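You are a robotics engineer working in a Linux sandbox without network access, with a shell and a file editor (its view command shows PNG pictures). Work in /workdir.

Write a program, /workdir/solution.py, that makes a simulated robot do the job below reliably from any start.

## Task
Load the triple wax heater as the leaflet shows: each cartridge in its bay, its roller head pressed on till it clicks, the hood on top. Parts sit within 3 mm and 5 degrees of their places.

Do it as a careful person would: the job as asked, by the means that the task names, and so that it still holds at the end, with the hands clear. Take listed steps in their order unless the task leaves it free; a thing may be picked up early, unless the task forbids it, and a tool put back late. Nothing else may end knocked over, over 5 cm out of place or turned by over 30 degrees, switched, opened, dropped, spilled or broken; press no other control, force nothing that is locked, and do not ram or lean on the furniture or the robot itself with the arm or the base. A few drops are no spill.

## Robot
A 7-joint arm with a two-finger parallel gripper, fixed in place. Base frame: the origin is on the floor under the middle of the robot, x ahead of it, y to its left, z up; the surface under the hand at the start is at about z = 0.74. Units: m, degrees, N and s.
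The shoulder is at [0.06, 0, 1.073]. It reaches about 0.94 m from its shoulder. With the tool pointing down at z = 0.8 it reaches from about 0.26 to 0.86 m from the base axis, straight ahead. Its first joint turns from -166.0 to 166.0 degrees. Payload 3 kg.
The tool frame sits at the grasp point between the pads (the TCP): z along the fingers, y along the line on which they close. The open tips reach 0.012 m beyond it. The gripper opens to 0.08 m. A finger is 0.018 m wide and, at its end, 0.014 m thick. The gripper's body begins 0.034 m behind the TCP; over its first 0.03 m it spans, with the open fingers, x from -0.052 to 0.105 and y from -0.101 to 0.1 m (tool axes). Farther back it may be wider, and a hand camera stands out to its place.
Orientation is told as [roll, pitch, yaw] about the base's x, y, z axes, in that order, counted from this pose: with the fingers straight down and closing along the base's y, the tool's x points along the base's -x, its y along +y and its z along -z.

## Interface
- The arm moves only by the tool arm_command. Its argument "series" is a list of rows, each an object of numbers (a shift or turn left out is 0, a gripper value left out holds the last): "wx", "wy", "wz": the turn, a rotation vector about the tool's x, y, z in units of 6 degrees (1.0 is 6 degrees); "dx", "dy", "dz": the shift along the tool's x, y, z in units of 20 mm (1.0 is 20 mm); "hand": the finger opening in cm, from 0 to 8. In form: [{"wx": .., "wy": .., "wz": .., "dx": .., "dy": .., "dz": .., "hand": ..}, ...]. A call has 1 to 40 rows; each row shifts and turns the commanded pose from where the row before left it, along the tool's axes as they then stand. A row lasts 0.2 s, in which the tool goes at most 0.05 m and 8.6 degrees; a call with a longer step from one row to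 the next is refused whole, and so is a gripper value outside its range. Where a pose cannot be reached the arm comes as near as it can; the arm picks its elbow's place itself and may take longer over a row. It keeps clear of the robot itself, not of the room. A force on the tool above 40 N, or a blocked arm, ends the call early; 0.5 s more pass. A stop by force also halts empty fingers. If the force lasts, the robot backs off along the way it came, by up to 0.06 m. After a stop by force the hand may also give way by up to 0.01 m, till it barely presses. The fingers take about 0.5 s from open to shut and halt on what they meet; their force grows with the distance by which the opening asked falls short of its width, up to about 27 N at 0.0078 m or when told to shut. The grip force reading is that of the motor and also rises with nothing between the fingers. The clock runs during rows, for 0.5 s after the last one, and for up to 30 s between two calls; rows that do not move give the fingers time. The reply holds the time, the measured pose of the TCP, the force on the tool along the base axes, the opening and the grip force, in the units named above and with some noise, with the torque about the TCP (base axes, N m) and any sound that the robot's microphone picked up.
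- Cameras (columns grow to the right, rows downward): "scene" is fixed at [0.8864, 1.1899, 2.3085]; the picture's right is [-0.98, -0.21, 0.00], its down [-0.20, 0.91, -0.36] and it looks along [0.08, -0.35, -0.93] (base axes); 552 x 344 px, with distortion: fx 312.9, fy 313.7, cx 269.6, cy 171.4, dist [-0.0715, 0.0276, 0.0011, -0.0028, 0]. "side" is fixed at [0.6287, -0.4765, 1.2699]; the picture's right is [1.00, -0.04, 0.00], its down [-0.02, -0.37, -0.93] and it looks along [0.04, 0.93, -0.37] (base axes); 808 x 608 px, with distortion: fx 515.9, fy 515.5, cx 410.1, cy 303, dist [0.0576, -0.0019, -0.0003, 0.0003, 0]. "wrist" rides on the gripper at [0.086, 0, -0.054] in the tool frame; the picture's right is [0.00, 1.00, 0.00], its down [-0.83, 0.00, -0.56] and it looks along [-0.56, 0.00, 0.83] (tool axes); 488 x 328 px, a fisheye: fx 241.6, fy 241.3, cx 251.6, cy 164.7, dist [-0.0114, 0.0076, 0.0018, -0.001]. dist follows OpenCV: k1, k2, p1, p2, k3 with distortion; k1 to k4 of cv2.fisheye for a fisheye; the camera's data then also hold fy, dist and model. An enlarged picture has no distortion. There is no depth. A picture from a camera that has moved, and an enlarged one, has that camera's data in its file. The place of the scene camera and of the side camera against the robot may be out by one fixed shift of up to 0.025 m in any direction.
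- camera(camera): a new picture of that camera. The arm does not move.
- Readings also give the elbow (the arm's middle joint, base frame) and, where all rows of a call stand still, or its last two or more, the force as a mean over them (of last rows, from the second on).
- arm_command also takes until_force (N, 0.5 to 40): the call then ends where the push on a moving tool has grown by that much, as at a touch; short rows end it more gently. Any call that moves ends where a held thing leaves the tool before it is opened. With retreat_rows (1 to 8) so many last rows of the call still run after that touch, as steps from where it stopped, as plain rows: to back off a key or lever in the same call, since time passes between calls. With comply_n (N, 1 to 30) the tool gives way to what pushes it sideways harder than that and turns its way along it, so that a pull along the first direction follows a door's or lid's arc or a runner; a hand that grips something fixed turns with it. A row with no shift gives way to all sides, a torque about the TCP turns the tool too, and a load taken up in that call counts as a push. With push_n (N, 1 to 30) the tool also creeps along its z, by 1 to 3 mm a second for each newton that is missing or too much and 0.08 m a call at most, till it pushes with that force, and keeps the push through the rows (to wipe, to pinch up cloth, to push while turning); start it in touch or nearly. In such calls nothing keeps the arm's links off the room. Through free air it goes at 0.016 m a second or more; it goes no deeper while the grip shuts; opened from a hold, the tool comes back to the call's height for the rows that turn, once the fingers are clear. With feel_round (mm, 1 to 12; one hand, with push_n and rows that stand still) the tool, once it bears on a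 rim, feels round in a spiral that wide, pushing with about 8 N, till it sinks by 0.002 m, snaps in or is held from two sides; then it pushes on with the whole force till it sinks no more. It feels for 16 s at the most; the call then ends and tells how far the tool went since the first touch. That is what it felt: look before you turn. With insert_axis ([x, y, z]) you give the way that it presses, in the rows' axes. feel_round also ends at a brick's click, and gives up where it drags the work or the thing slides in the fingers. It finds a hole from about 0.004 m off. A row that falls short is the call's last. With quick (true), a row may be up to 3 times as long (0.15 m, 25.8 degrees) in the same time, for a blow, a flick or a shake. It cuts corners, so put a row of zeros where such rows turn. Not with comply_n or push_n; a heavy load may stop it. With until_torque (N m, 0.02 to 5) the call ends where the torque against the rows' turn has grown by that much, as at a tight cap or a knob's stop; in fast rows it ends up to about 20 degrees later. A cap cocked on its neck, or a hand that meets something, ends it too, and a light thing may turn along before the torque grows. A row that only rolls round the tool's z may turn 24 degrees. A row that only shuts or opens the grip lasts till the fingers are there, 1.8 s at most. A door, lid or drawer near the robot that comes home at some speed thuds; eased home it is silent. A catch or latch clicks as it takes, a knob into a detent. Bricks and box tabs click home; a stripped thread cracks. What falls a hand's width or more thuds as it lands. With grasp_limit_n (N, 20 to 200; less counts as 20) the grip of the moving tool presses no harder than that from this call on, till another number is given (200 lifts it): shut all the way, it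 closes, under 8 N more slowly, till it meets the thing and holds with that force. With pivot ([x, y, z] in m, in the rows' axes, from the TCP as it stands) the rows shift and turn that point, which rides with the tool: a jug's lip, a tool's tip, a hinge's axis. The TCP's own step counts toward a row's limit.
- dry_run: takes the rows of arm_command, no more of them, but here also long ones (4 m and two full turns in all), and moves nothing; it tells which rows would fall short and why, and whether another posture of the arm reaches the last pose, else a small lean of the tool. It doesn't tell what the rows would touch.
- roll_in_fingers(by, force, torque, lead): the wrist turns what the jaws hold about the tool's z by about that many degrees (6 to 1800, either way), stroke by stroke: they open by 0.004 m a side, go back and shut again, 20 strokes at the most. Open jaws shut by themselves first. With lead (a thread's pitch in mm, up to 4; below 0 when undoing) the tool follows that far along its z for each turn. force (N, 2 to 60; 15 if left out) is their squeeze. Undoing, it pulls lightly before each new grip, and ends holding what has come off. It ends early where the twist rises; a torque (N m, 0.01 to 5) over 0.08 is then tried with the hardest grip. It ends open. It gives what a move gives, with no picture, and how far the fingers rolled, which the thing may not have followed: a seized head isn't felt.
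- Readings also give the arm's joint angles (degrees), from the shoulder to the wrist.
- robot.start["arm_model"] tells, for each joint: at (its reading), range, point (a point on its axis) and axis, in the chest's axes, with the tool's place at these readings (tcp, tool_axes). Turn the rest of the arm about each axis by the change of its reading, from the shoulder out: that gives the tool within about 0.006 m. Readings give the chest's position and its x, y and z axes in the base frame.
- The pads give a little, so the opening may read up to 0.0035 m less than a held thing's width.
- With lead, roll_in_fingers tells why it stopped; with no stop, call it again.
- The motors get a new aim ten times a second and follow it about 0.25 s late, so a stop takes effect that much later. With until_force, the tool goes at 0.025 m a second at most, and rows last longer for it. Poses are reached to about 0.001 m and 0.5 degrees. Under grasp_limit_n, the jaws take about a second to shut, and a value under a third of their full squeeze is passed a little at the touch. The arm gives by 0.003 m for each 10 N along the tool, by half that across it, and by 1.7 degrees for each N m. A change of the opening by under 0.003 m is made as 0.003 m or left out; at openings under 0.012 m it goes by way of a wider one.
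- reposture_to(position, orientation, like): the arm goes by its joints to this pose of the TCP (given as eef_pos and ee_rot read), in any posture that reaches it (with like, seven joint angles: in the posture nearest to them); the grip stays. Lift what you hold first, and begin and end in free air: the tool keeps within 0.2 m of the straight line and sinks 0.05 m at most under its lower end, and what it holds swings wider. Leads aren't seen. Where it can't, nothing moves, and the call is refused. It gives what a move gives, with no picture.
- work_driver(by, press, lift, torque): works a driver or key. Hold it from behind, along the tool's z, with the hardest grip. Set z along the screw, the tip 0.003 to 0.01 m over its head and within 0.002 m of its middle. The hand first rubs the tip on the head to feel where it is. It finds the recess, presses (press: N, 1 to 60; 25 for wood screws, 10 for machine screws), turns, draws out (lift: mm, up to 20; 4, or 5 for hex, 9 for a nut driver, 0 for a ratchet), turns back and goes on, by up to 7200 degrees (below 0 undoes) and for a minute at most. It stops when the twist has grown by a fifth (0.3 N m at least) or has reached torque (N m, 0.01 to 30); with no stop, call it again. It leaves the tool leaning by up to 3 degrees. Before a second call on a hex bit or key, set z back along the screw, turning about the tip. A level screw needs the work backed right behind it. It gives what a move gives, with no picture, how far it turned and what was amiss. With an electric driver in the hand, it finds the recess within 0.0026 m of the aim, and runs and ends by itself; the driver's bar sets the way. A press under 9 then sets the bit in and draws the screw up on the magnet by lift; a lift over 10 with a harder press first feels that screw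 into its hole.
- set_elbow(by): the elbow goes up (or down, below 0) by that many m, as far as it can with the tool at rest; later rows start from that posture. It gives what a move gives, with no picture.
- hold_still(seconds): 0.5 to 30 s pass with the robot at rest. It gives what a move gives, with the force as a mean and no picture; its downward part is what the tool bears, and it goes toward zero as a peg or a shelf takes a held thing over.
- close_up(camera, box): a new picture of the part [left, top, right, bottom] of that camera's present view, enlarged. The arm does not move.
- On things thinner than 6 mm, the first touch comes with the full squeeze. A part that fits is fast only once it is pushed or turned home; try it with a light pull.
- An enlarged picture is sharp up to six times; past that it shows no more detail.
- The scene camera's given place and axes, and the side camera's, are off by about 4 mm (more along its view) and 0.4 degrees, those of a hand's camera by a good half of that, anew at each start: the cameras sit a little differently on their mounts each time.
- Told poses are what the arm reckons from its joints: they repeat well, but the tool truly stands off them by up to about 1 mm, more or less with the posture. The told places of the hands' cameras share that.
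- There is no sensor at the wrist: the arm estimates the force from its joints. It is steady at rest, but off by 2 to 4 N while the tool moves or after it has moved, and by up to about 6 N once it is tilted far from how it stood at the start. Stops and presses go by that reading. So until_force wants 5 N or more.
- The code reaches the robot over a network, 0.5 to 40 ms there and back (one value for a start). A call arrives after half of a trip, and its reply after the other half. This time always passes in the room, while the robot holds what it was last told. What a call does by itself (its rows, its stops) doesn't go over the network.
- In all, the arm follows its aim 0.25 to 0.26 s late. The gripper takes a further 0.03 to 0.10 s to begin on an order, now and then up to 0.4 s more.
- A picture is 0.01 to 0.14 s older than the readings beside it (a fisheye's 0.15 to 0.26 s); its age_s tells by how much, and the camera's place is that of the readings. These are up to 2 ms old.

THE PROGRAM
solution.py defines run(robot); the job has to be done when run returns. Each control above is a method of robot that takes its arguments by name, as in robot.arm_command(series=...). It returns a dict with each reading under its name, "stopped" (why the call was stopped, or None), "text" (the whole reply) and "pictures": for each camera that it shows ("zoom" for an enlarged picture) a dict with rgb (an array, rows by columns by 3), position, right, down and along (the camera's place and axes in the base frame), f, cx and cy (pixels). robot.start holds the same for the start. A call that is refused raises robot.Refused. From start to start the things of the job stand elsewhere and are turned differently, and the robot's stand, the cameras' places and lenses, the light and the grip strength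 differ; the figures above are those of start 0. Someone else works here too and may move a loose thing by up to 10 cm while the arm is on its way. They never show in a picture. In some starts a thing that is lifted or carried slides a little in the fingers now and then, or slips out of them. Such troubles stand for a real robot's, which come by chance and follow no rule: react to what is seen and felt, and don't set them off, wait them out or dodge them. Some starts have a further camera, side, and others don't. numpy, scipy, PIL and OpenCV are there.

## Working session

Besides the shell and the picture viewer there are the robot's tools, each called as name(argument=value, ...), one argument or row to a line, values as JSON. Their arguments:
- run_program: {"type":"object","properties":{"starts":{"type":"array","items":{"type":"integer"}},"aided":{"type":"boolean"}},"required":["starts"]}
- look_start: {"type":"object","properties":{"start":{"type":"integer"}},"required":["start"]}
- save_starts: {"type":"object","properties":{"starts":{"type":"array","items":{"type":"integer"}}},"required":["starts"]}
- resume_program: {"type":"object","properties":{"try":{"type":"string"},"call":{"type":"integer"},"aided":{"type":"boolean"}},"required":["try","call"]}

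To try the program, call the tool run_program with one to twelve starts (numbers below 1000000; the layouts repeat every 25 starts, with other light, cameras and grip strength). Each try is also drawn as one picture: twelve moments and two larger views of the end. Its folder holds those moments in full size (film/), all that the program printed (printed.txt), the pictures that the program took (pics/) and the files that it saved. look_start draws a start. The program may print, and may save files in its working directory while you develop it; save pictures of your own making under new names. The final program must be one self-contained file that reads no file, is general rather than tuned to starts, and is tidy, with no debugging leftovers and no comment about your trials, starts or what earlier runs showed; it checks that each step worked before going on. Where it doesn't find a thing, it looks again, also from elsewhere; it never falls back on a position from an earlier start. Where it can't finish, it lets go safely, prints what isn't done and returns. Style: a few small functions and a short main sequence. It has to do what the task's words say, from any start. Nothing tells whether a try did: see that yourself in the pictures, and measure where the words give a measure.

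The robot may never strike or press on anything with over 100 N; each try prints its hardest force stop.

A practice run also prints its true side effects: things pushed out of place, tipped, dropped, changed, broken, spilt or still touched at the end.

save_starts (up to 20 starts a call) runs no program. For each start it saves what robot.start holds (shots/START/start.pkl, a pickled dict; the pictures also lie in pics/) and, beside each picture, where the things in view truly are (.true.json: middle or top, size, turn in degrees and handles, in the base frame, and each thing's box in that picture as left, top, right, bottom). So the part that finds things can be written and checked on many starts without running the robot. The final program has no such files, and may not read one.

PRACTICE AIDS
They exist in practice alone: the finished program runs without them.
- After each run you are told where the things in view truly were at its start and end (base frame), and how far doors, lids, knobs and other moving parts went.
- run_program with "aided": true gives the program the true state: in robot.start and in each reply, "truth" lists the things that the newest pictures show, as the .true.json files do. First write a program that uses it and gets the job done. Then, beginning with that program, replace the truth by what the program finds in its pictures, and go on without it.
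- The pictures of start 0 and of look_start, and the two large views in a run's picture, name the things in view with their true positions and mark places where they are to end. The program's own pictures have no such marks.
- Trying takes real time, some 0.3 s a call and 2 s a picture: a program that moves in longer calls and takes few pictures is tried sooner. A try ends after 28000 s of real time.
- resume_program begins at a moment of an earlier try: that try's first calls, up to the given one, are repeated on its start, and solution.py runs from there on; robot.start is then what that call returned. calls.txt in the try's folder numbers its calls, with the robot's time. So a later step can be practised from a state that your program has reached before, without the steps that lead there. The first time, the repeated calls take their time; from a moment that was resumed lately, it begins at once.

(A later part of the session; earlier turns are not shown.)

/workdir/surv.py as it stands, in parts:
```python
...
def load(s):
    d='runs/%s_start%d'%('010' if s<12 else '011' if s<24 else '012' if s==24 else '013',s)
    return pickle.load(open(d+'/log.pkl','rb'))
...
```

```bash
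cd /workdir && cat t_see.py dev.py surv.py survey_collect.py kin.py explib.py
```

```text
import os; os.environ['OMP_NUM_THREADS']=os.environ['OPENBLAS_NUM_THREADS']='1'
from dev import *
cv2.setNumThreads(1)
def err(t,T):
    g=truth_of(T,t.name)
    if g is None or t.pose is None: return None
    c=t.pose@np.r_[0,0,g['size'][2]/2,1]; yaw=np.degrees(np.arctan2(t.pose[1,0],t.pose[0,0])); m=360 if t.name=='heater' else 180
    return norm(c[:3]-g['centre'])*1e3,(yaw-g['yaw']+m/2)%m-m/2,tilt(t.pose)-g['tilt']
def one(s):
    L=load(s); S=[l for l in L if l['tag']=='survey']; sc=Scene(); sc.set_balance(S[0]['pic']['rgb']); T=truths(s); t0=time.time(); out=[]
    V=[mkview(l,sc) for l in S]; sc.map_table(V); M={}
    for t in sc.things:
        t.pose,M[t]=find(t,V,likely_spots(t,V),3,4*t.shape.flat); e=err(t,T)
        if t is sc.heater: t.views=V; calibrate(sc,[t],True); out.append(str(np.round(difference(sc.mount,np.eye(4))*np.repeat([1e3,57.3],3),1)))
        if e and e[0]>15 or sum(M[t])<1.0: out.append('c:%s %s m %.2f %.2f'%(t.name,e and np.round(e),*M[t]))
    t1=time.time(); parts=[t for t in sc.things if t not in sc.fixtures]
    for t in parts:
        t.views=[mkview(l,sc) for l in L if l['tag']==truth_of(T,t.name)['name']]
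        t.pose,M[t]=find(t,t.views,[apply(t.pose,probes(t.shape,t.shape.colours[0])[0]).mean(0)],8,8)
        if t is sc.heater:
            q=label_side(t); out.append('L%.2f'%q); t.pose=t.pose@turn('z',180*(q<0))
    sc.heater.views+=V; calibrate(sc,parts)
    for t in sc.fixtures: t.pose=refine(t,t.pose,V,(12,8,6,4,3)); out.append('%.2f'%match(t,t.pose,V)[1])
    t2=time.time()
    for t in parts:
        M[t]=match(t,t.pose,t.views); e=err(t,T); g=truth_of(T,t.name)
        if e[0]>3 or (abs(e[1])>3 and not(t in sc.cartridges and g['size'] and abs(t.pose[2,0])>.9)) or abs(e[2])>3 or sum(M[t])<1.2: out.append('F:%s %s m %.2f %.2f'%(t.name,np.round(e,1),*M[t]))
    print(s,'t %.0f %.0f'%(t1-t0,t2-t1),'mount',np.round(difference(sc.mount,np.eye(4))*np.repeat([1e3,57.3],3),1),'med %.1f'%np.median([err(t,T)[0] for t in parts]),' | '.join(out),flush=True)
    pickle.dump(dict(poses={t.name:t.pose for t in sc.things},mount=sc.mount,outline=sc.outline,M={t.name:M[t] for t in M},err={t.name:err(t,T) for t in sc.things}),open('fits/%d.pkl'%s,'wb'))
    cv2.imwrite('fits/%d.png'%s,draw(V[1],sc.things)[30:400])
    mont([cv2.resize(draw(v,[t]),None,fx=.6,fy=.6,interpolation=cv2.INTER_AREA) for t in parts for v in t.views[:2]],4,'fits/z%d.png'%s)
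if __name__=='__main__':
    from multiprocessing import Pool
    os.makedirs('fits',exist_ok=True); Pool(2).map(one,eval(sys.argv[1]),1)
import glob,time,pickle,sys
for f in sorted(glob.glob('/workdir/src/[a-d]_*.py')): exec(compile(open(f).read(),f,'exec'))
from mo import mont
from surv import load
PAL=np.array([(140,170,140),(70,120,170),(255,255,255),(0,200,255),(170,130,255),(0,200,0),(255,100,0),(200,0,140),(120,110,160),(30,30,30),(0,0,0)],np.uint8)
def tcp_of(r): return frame(Rotation.from_euler('xyz',r['ee_rot'],degrees=True).as_matrix(),r['eef_pos'])@HAND_DOWN
def mkview(l,scene):
    v=View(l['pic'],Thing('hand',hand_shape(round(l['r']['grip_width']*1000)),tcp_of(l['r'])),scene); v.tag=l['tag']; return v
def rgb_of(v): return np.clip(cv2.cvtColor(v.lab/np.float32([1,1.5,1.5]),cv2.COLOR_Lab2BGR)*255,0,255).astype(np.uint8)
def draw(v,things,im=None):
    im=rgb_of(v) if im is None else im
    for t in things:
        if t.pose is None: continue
        P,N,ok=v.edges(t,t.pose,0.002)
        if len(P):
            for u,o in zip(v.project(P)[0],ok): cv2.circle(im,tuple(int(round(a*16)) for a in u),12 if v.wide else 22,(0,255,255) if o else (0,0,255),-1,cv2.LINE_AA,4)
    return im
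def truths(s):
    T={}
    for l in load(s):
        for t in l['truth'] or []: T[t['name']]=t
    return T
def truth_of(T,name):
    k=name.split()[0]; k={'roller':'roller head board','cartridge':'cartridge board','heater':'triple'}.get(k,k)
    return next((t for n,t in T.items() if k in n),None)
import pickle,glob
def load(s):
    d='runs/%s_start%d'%('010' if s<12 else '011' if s<24 else '012' if s==24 else '013',s)
    return pickle.load(open(d+'/log.pkl','rb'))
RING=[25,26,27,28,29,31,32,33,35,39,41,46]
import numpy as np, pickle, time
from scipy.spatial.transform import Rotation as Rot
R0=np.diag([-1.,1,-1])
def rv(v): return Rot.from_rotvec(v).as_matrix()
def Rz(a): return rv([0,0,np.radians(a)])
def Ry(a): return rv([0,np.radians(a),0])
def Rx(a): return rv([np.radians(a),0,0])
def pose(r): return np.array(r['eef_pos']), Rot.from_euler('xyz',r['ee_rot'],degrees=True).as_matrix()@R0
def rows(p,R,p1,R1,v=0.045,w=8.0,hand=None):
    d=Rot.from_matrix(R.T@R1).as_rotvec(); n=int(max(1,np.ceil(max(np.linalg.norm(p1-p)/v,np.degrees(np.linalg.norm(d))/w))))
    out=[]
    for i in range(n):
        Ri=R@rv(d*i/n); s=Ri.T@(p1-p)/n/0.02; t=np.degrees(d)/n/6
        r=dict(dx=s[0],dy=s[1],dz=s[2],wx=t[0],wy=t[1],wz=t[2])
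        if hand is not None: r['hand']=hand
        out.append({k:float(x) for k,x in r.items()})
    return out
class A:
    def __init__(s,robot): s.robot=robot; s.r=robot.start; s.log=[]
    def go(s,p1,R1=None,hand=None,v=0.045,w=8.0,**kw):
        p,R=pose(s.r); R1=R if R1 is None else R1; p1=np.array(p1,float)
        rr=rows(p,R,p1,R1,v,w,hand)
        for i in range(0,len(rr),40):
            t=time.time(); s.r=s.robot.arm_command(series=rr[i:i+40],**kw)
        p,R=pose(s.r)
        print('go',np.round(p1,4),'err',np.round((p-p1)*1e3,1),np.round(np.degrees(Rot.from_matrix(R@R1.T).as_rotvec()),1),s.r['stopped'],s.r['joint angles'],s.r['force'],s.r['grip_width'],'t %.1f %.1f'%(s.r['clock'],time.time()-t))
        return s.r
    def hand(s,cm,**kw):
        s.r=s.robot.arm_command(series=[{'hand':cm}],**kw); print('hand',s.r['grip_width'],s.r['gripper_force'],s.r['force']); return s.r
    def pic(s,cam='wrist',box=None,tag=''):
        t=time.time()
        r=s.robot.camera(camera=cam) if box is None else s.robot.close_up(camera=cam,box=[int(b) for b in box])
        P=list(r['pictures'].values())[0]
        s.log.append(dict(pic=P,tag=tag,r={k:v for k,v in s.r.items() if k!='pictures'},truth=r.get('truth'),cam=cam))
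        print('pic',len(s.log),tag,'%.1f'%(time.time()-t))
        return P
    def save(s): pickle.dump(s.log,open('log.pkl','wb'))
CAM=np.array([0.086,0,-0.054]); AL=np.array([-0.5632,0,0.8263])
def lookpose(target,dist,yaw,tilt):
    R=Rz(yaw)@R0@Ry(tilt)
    return np.array(target)-R@(CAM+AL*dist),R
import cv2
def run(robot):
    a=A(robot); P=robot.start['pictures']['scene']
    im=cv2.GaussianBlur(P['rgb'],(0,0),1.5).astype(float)+4
    m=(im[...,1]>1.06*im[...,0])&(im[...,1]>1.02*im[...,2])
    v,u=np.mgrid[:m.shape[0],:m.shape[1]]
    d=((u-P['cx'])/P['f'])[...,None]*P['right']+((v-P['cy'])/P['f'])[...,None]*P['down']+P['along']
    X=P['position']+d*((0.74-P['position'][2])/d[...,2:])
    m&=np.hypot(X[...,0],X[...,1])<1.2
    n,l,st,c=cv2.connectedComponentsWithStats(m.astype(np.uint8)); k=1+st[1:,4].argmax()
    c=X[l==k].mean(0); az0=np.degrees(np.arctan2(c[1],c[0]-.06))
    import io,contextlib
    T={t['name']:t for t in robot.start['truth']}
    with contextlib.redirect_stdout(io.StringIO()):
      for da,r,z,spin,pitch in ((46,0.68,1.12,-90,4),(24,0.5,1.15,0,3),(-18,0.5,1.15,0,3),(-38,0.66,1.12,90,4)):
        az=az0+da; R=Rz(az+spin)@R0@Ry(pitch); p=np.array([0.06,0,z])+Rz(az)[:,0]*r
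        a.go(p,R); robot.hold_still(seconds=0.5); W=a.pic('wrist',None,'survey')
        T.update({t['name']:t for t in a.log[-1]['truth']})
        for n,t in T.items():
            if 'board' in n or 'leaflet' in n: continue
            q=np.c_[W['right'],W['down'],W['along']].T@(np.array(t['centre'])-W['position']); th=np.arctan2(np.hypot(q[0],q[1]),q[2])
            u=np.array([W['cx'],W['cy']])+W['f']*th*q[:2]/np.hypot(q[0],q[1]); k=max(30,W['f']*(np.linalg.norm(t['size'])/2+0.025)/np.linalg.norm(q))
            if th<np.radians(52) and 15<u[1]<275 and np.linalg.norm(q)<0.75: a.pic('wrist',[max(0,u[0]-k),max(0,u[1]-k),min(488,u[0]+k),min(328,u[1]+k)],n)
    a.log[0]['truth']=list(T.values()); a.save()
class Kin:
    def __init__(s,st):
        m=st['arm_model']; c=np.array(st['chest position']); s.at=np.array(m['at']); s.lim=np.array(m['range']); s.pt=np.array(m['point'])+c; s.ax=np.array(m['axis']); s.ax/=np.linalg.norm(s.ax,axis=1)[:,None]
        s.p=np.array(m['tcp'])+c; s.R=Rot.from_matrix(np.array(m['tool_axes']).T).as_matrix()
    def fk(s,q):
        R=np.eye(3); t=np.zeros(3); A=[];P=[]
        for i in range(7):
            A.append(R@s.ax[i]); P.append(R@s.pt[i]+t); Ri=rv(s.ax[i]*np.radians(q[i]-s.at[i])); t=R@(s.pt[i]-Ri@s.pt[i])+t; R=R@Ri
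        p=R@s.p+t; A=np.array(A)
        return p,R@s.R,np.c_[np.cross(A,p-np.array(P)),A].T
    def ik(s,p1,R1,q7=None):
        az=np.degrees(np.arctan2(p1[1],p1[0]-0.06)); best=None
        for q7 in(-170,-80,10,90):
            q0=np.array([az,20,0,110,0,55,q7],float); q=q0.copy()
            for it in range(80):
                p,R,J=s.fk(q); e=np.r_[p1-p,Rot.from_matrix(R1@R.T).as_rotvec()]; Ji=J.T@np.linalg.inv(J@J.T+1e-3*np.eye(6)); n=np.radians(q0-q)*[.3,0,.3,0,.1,0,0]*(it<60)
                d=Ji@e+n-Ji@(J@n); q=np.clip(q+np.degrees(d)/max(1,abs(d).max()/0.4),s.lim[:,0]+3,s.lim[:,1]-3)
            c=np.linalg.norm(e)*1e4+abs(q[2])*.01+abs(q[4])*.01
            if best is None or c<best[0]: best=(c,q,np.linalg.norm(e))
        return best[1],best[2]
def rep(a,K,p,R):
    p=np.array(p,float); q,e=K.ik(p,R); t=time.time(); c=a.r['clock']
    try: a.r=a.robot.reposture_to(position=list(map(float,p)),orientation=list(map(float,Rot.from_matrix(R@R0).as_euler('xyz',degrees=True))),like=list(map(float,q)))
    except a.robot.Refused as x: print('refused',x,np.round(q),e); return
    pp,RR=pose(a.r); print('rep',np.round(q),'%.4f'%e,'->',a.r['joint angles'],'err',np.round((pp-p)*1e3,1),np.round(np.degrees(Rot.from_matrix(RR@R.T).as_rotvec()),1),'dt %.1f real %.1f'%(a.r['clock']-c,time.time()-t),a.r['stopped'],'fk',np.round((K.fk(a.r['joint angles'])[0]-pp)*1e3,1))
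def extra(r):
    x=[l[:90] for l in r["text"].split("\n") if l.split(":")[0] not in("clock","eef_pos","ee_rot","force","torque","gripper_force","grip_width","joint angles","elbow","chest position","chest axes","truth") and not l.startswith(("joints allow","stopped"))]
    if x: print("   ",x)
def truth(a,names):
    r=a.robot.camera(camera='scene')
    for t in r.get('truth',[]):
        if any(n in t['name'] for n in names) and 'leaflet' not in t['name']: print('   T',t['name'],t['centre'],t['yaw'],t['tilt'])
import numpy as np, pickle, time
from scipy.spatial.transform import Rotation as Rot
R0=np.diag([-1.,1,-1])
def rv(v): return Rot.from_rotvec(v).as_matrix()
def Rz(a): return rv([0,0,np.radians(a)])
def Ry(a): return rv([0,np.radians(a),0])
def Rx(a): return rv([np.radians(a),0,0])
def pose(r): return np.array(r['eef_pos']), Rot.from_euler('xyz',r['ee_rot'],degrees=True).as_matrix()@R0
def rows(p,R,p1,R1,v=0.045,w=8.0,hand=None):
    d=Rot.from_matrix(R.T@R1).as_rotvec(); n=int(max(1,np.ceil(max(np.linalg.norm(p1-p)/v,np.degrees(np.linalg.norm(d))/w))))
    out=[]
    for i in range(n):
        Ri=R@rv(d*i/n); s=Ri.T@(p1-p)/n/0.02; t=np.degrees(d)/n/6
        r=dict(dx=s[0],dy=s[1],dz=s[2],wx=t[0],wy=t[1],wz=t[2])
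        if hand is not None: r['hand']=hand
        out.append({k:float(x) for k,x in r.items()})
    return out
class A:
    def __init__(s,robot): s.robot=robot; s.r=robot.start; s.log=[]
    def go(s,p1,R1=None,hand=None,v=0.045,w=8.0,**kw):
        p,R=pose(s.r); R1=R if R1 is None else R1; p1=np.array(p1,float)
        rr=rows(p,R,p1,R1,v,w,hand)
        for i in range(0,len(rr),40):
            t=time.time(); s.r=s.robot.arm_command(series=rr[i:i+40],**kw)
        p,R=pose(s.r)
        print('go',np.round(p1,4),'err',np.round((p-p1)*1e3,1),np.round(np.degrees(Rot.from_matrix(R@R1.T).as_rotvec()),1),s.r['stopped'],s.r['joint angles'],s.r['force'],s.r['grip_width'],'t %.1f %.1f'%(s.r['clock'],time.time()-t))
        return s.r
    def hand(s,cm,**kw):
        s.r=s.robot.arm_command(series=[{'hand':cm}],**kw); print('hand',s.r['grip_width'],s.r['gripper_force'],s.r['force']); return s.r
    def pic(s,cam='wrist',box=None,tag=''):
        t=time.time()
        r=s.robot.camera(camera=cam) if box is None else s.robot.close_up(camera=cam,box=[int(b) for b in box])
        P=list(r['pictures'].values())[0]
        s.log.append(dict(pic=P,tag=tag,r={k:v for k,v in s.r.items() if k!='pictures'},truth=r.get('truth'),cam=cam))
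        print('pic',len(s.log),tag,'%.1f'%(time.time()-t))
        return P
    def save(s): pickle.dump(s.log,open('log.pkl','wb'))
CAM=np.array([0.086,0,-0.054]); AL=np.array([-0.5632,0,0.8263])
def lookpose(target,dist,yaw,tilt):
    R=Rz(yaw)@R0@Ry(tilt)
    return np.array(target)-R@(CAM+AL*dist),R
```

View /workdir/start0/pics/000_side.png

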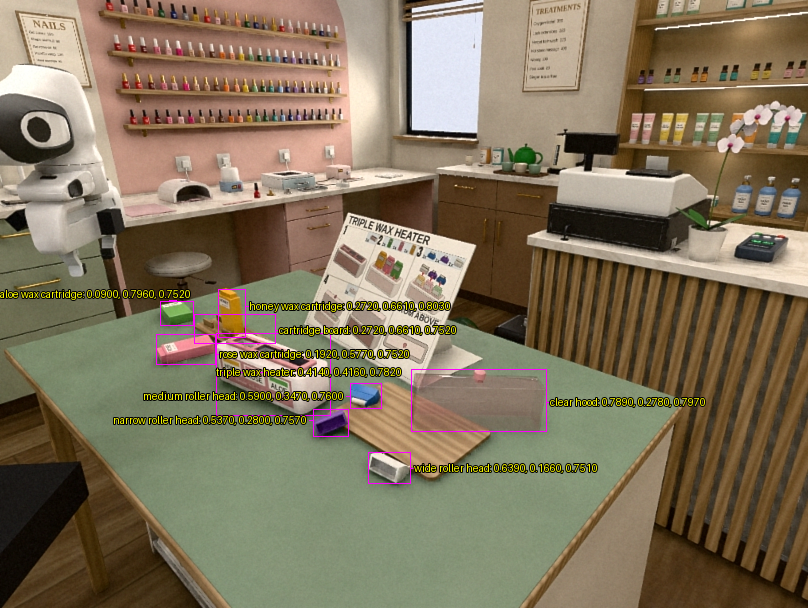

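```bash
cd /workdir && python3 - <<'E'
import pickle,numpy as np
np.set_printoptions(precision=3,suppress=True,linewidth=200)
for s in (0,1,7,13,22):
    st=pickle.load(open('shots/%d/start.pkl'%s,'rb')); m=st['arm_model']
    print(s,st['chest position'],st['chest axes'],st['eef_pos'],st['ee_rot'],m['point'][0],m['point'][1],st['joint angles'])
print(np.array(m['point'])); print(np.array(m['axis'])); print(m['tcp'],m['tool_axes'],m['at'],m['range']); print(st.keys())
E
python3 t_see.py "[25,26,27,28,29,31,32,33,35,39,41,46]" | cut -c1-260
```

```text
0 [-0.0, -0.0001, 1.073] [[1.0, 0.0, 0.0], [0.0, 1.0, 0.0], [0.0, 0.0, 1.0]] [0.154, 0.3847, 1.0168] [0.0, 0.0, 0.0] [0.06, 0.0, 0.0] [0.06, 0.0, 0.0] [74.7, -22.5, 1.6, 150.7, 0.8, 51.7, 75.7]
1 [0.0001, 0.0001, 1.0729] [[1.0, 0.0, 0.0], [0.0, 1.0, 0.0], [0.0, 0.0, 1.0]] [0.0743, 0.5508, 1.074] [0.1, 0.0, 0.0] [0.06, 0.0, 0.0] [0.06, 0.0, 0.0] [86.3, 0.4, 2.2, 117.6, 0.0, 62.0, 88.5]
7 [0.0001, -0.0001, 1.073] [[1.0, 0.0, 0.0], [0.0, 1.0, 0.0], [0.0, 0.0, 1.0]] [0.4199, 0.2315, 1.0198] [0.0, 0.0, 0.0] [0.06, 0.0, 0.0] [0.06, 0.0, 0.0] [32.1, -16.9, 0.6, 145.1, 0.2, 51.8, 32.6]
13 [0.0001, -0.0001, 1.073] [[1.0, 0.0, 0.0], [0.0, 1.0, 0.0], [0.0, 0.0, 1.0]] [0.3423, 0.4427, 1.0844] [0.0, 0.0, 0.0] [0.06, 0.0, 0.0] [0.06, 0.0, 0.0] [57.4, -4.4, 0.0, 121.7, 0.0, 62.7, 57.5]
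22 [0.0001, 0.0001, 1.073] [[1.0, 0.0, 0.0], [0.0, 1.0, 0.0], [0.0, 0.0, 1.0]] [-0.0639, 0.5018, 1.0619] [0.1, -0.1, 0.1] [0.06, 0.0, 0.0] [0.06, 0.0, 0.0] [36.5, -11.3, 64.9, 125.2, 11.7, 60.1, 95.0]
[[ 0.06   0.     0.   ]
 [ 0.06   0.     0.   ]
 [ 0.01  -0.037  0.31 ]
 [-0.007  0.044  0.317]
 [-0.056  0.414  0.196]
 [-0.056  0.414  0.196]
 [-0.064  0.502  0.089]]
[[ 0.     0.     1.   ]
 [-0.595  0.804  0.   ]
 [-0.158 -0.117  0.981]
 [-0.966 -0.188 -0.177]
 [-0.076  0.864 -0.497]
 [-0.996 -0.089 -0.002]
 [ 0.002  0.001 -1.   ]]
[-0.0639, 0.5019, -0.0111] [[-1.0, -0.0018, -0.0017], [-0.0018, 1.0, 0.0012], [0.0017, 0.0012, -1.0]] [36.52, -11.3, 64.9, 125.21, 11.69, 60.11, 95.01] [[-164.0, 164.0], [-99.0, 99.0], [-164.0, 164.0], [6.0, 174.0], [-164.0, 164.0], [-33.0, 179.0], [-209.0, 119.0]]
dict_keys(['stopped', 'text', 'clock', 'eef_pos', 'ee_rot', 'force', 'torque', 'grip_width', 'gripper_force', 'joint angles', 'elbow', 'chest position', 'chest axes', 'pictures', 'arm_model'])
25 t 20 15 mount [-1.8 -1.1 -1.6 -0.2  0.2 -0.1] med 0.8 [-0.4 -2.7 -2.3 -0.5  0.1 -0.2] | L-0.87 | 0.56 | 0.69 | 0.62
26 t 28 22 mount [ 0.3  2.6 -0.9 -0.2  0.1  0. ] med 1.0 [ 2.   3.2 -0.3 -0.2 -0.  -0. ] | L-0.91 | 0.56 | 0.69 | 0.40
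27 t 24 17 mount [ 2.8 -1.3 -0.8 -0.4 -0.1  0.2] med 1.4 [ 2.3 -1.1 -0.8 -0.4  0.1  0.2] | L0.39 | 0.52 | 0.80 | 0.55 | F:wide head [3.2 0.4 1.2] m 0.73 0.71
28 t 20 19 mount [-0.5  1.8  1.7  0.  -0.1 -0.1] med 0.9 [ 0.9  2.8  2.1  0.  -0.2 -0.1] | c:cartridge board None m 0.58 0.38 | L0.90 | 0.61 | 0.72 | 0.55
29 t 23 19 mount [-2.8 -0.1  5.5 -0.  -0.  -0.3] med 0.7 [-2.  -0.4  5.8 -0.2  0.  -0.3] | c:cartridge board None m 0.56 0.42 | L-0.89 | 0.57 | 0.71 | 0.50
31 t 24 18 mount [-1.4  1.3 -5.6 -0.2  0.  -0.6] med 1.6 [-1.1  1.8 -5.3 -0.2  0.  -0.6] | L0.86 | 0.47 | 0.74 | 0.61 | F:wide head [ 3.4 -0.4  0.7] m 0.86 0.83
32 t 20 20 mount [-0.4  1.1 -3.7 -0.1 -0.2  0.1] med 1.2 [ 0.8  0.8 -3.7 -0.3 -0.3  0. ] | c:cartridge board [16.  1.  0.] m 0.42 0.35 | L-0.73 | 0.54 | 0.77 | 0.37
33 t 24 18 mount [-1.1  3.7  2.1  0.1  0.3  0.1] med 1.0 [-0.5  5.3  2.2  0.2  0.4  0.1] | c:cartridge board None m 0.56 0.35 | L0.65 | 0.55 | 0.72 | 0.35
35 t 22 20 mount [-1.9  0.9 -1.6  0.1 -0.   0.1] med 0.6 [-0.5  1.1 -1.1  0.1 -0.   0.1] | c:cartridge board None m 0.56 0.38 | L0.64 | 0.52 | 0.71 | 0.46
39 t 24 21 mount [-0.8 -1.9  3.9 -0.3  0.   0.1] med 0.9 [ 0.1 -1.3  4.  -0.3  0.   0.1] | c:cartridge board [ 1. -1.  0.] m 0.51 0.43 | L-0.77 | 0.50 | 0.74 | 0.61 | F:medium head [4.7 0.6 0.9] m 0.73 0.66
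41 t 24 18 mount [-0.2  2.5  3.2  0.1 -0.2  0.1] med 1.2 [ 0.4  1.8  3.4 -0.  -0.2  0. ] | L0.44 | 0.52 | 0.76 | 0.49
46 t 23 17 mount [-1.2 -1.  -4.6 -0.   0.1  0.1] med 1.4 [-0.6 -1.7 -3.9 -0.1  0.2  0. ] | c:cartridge board [12. 12.  0.] m 0.57 0.35 | L-0.89 | 0.53 | 0.73 | 0.37
```

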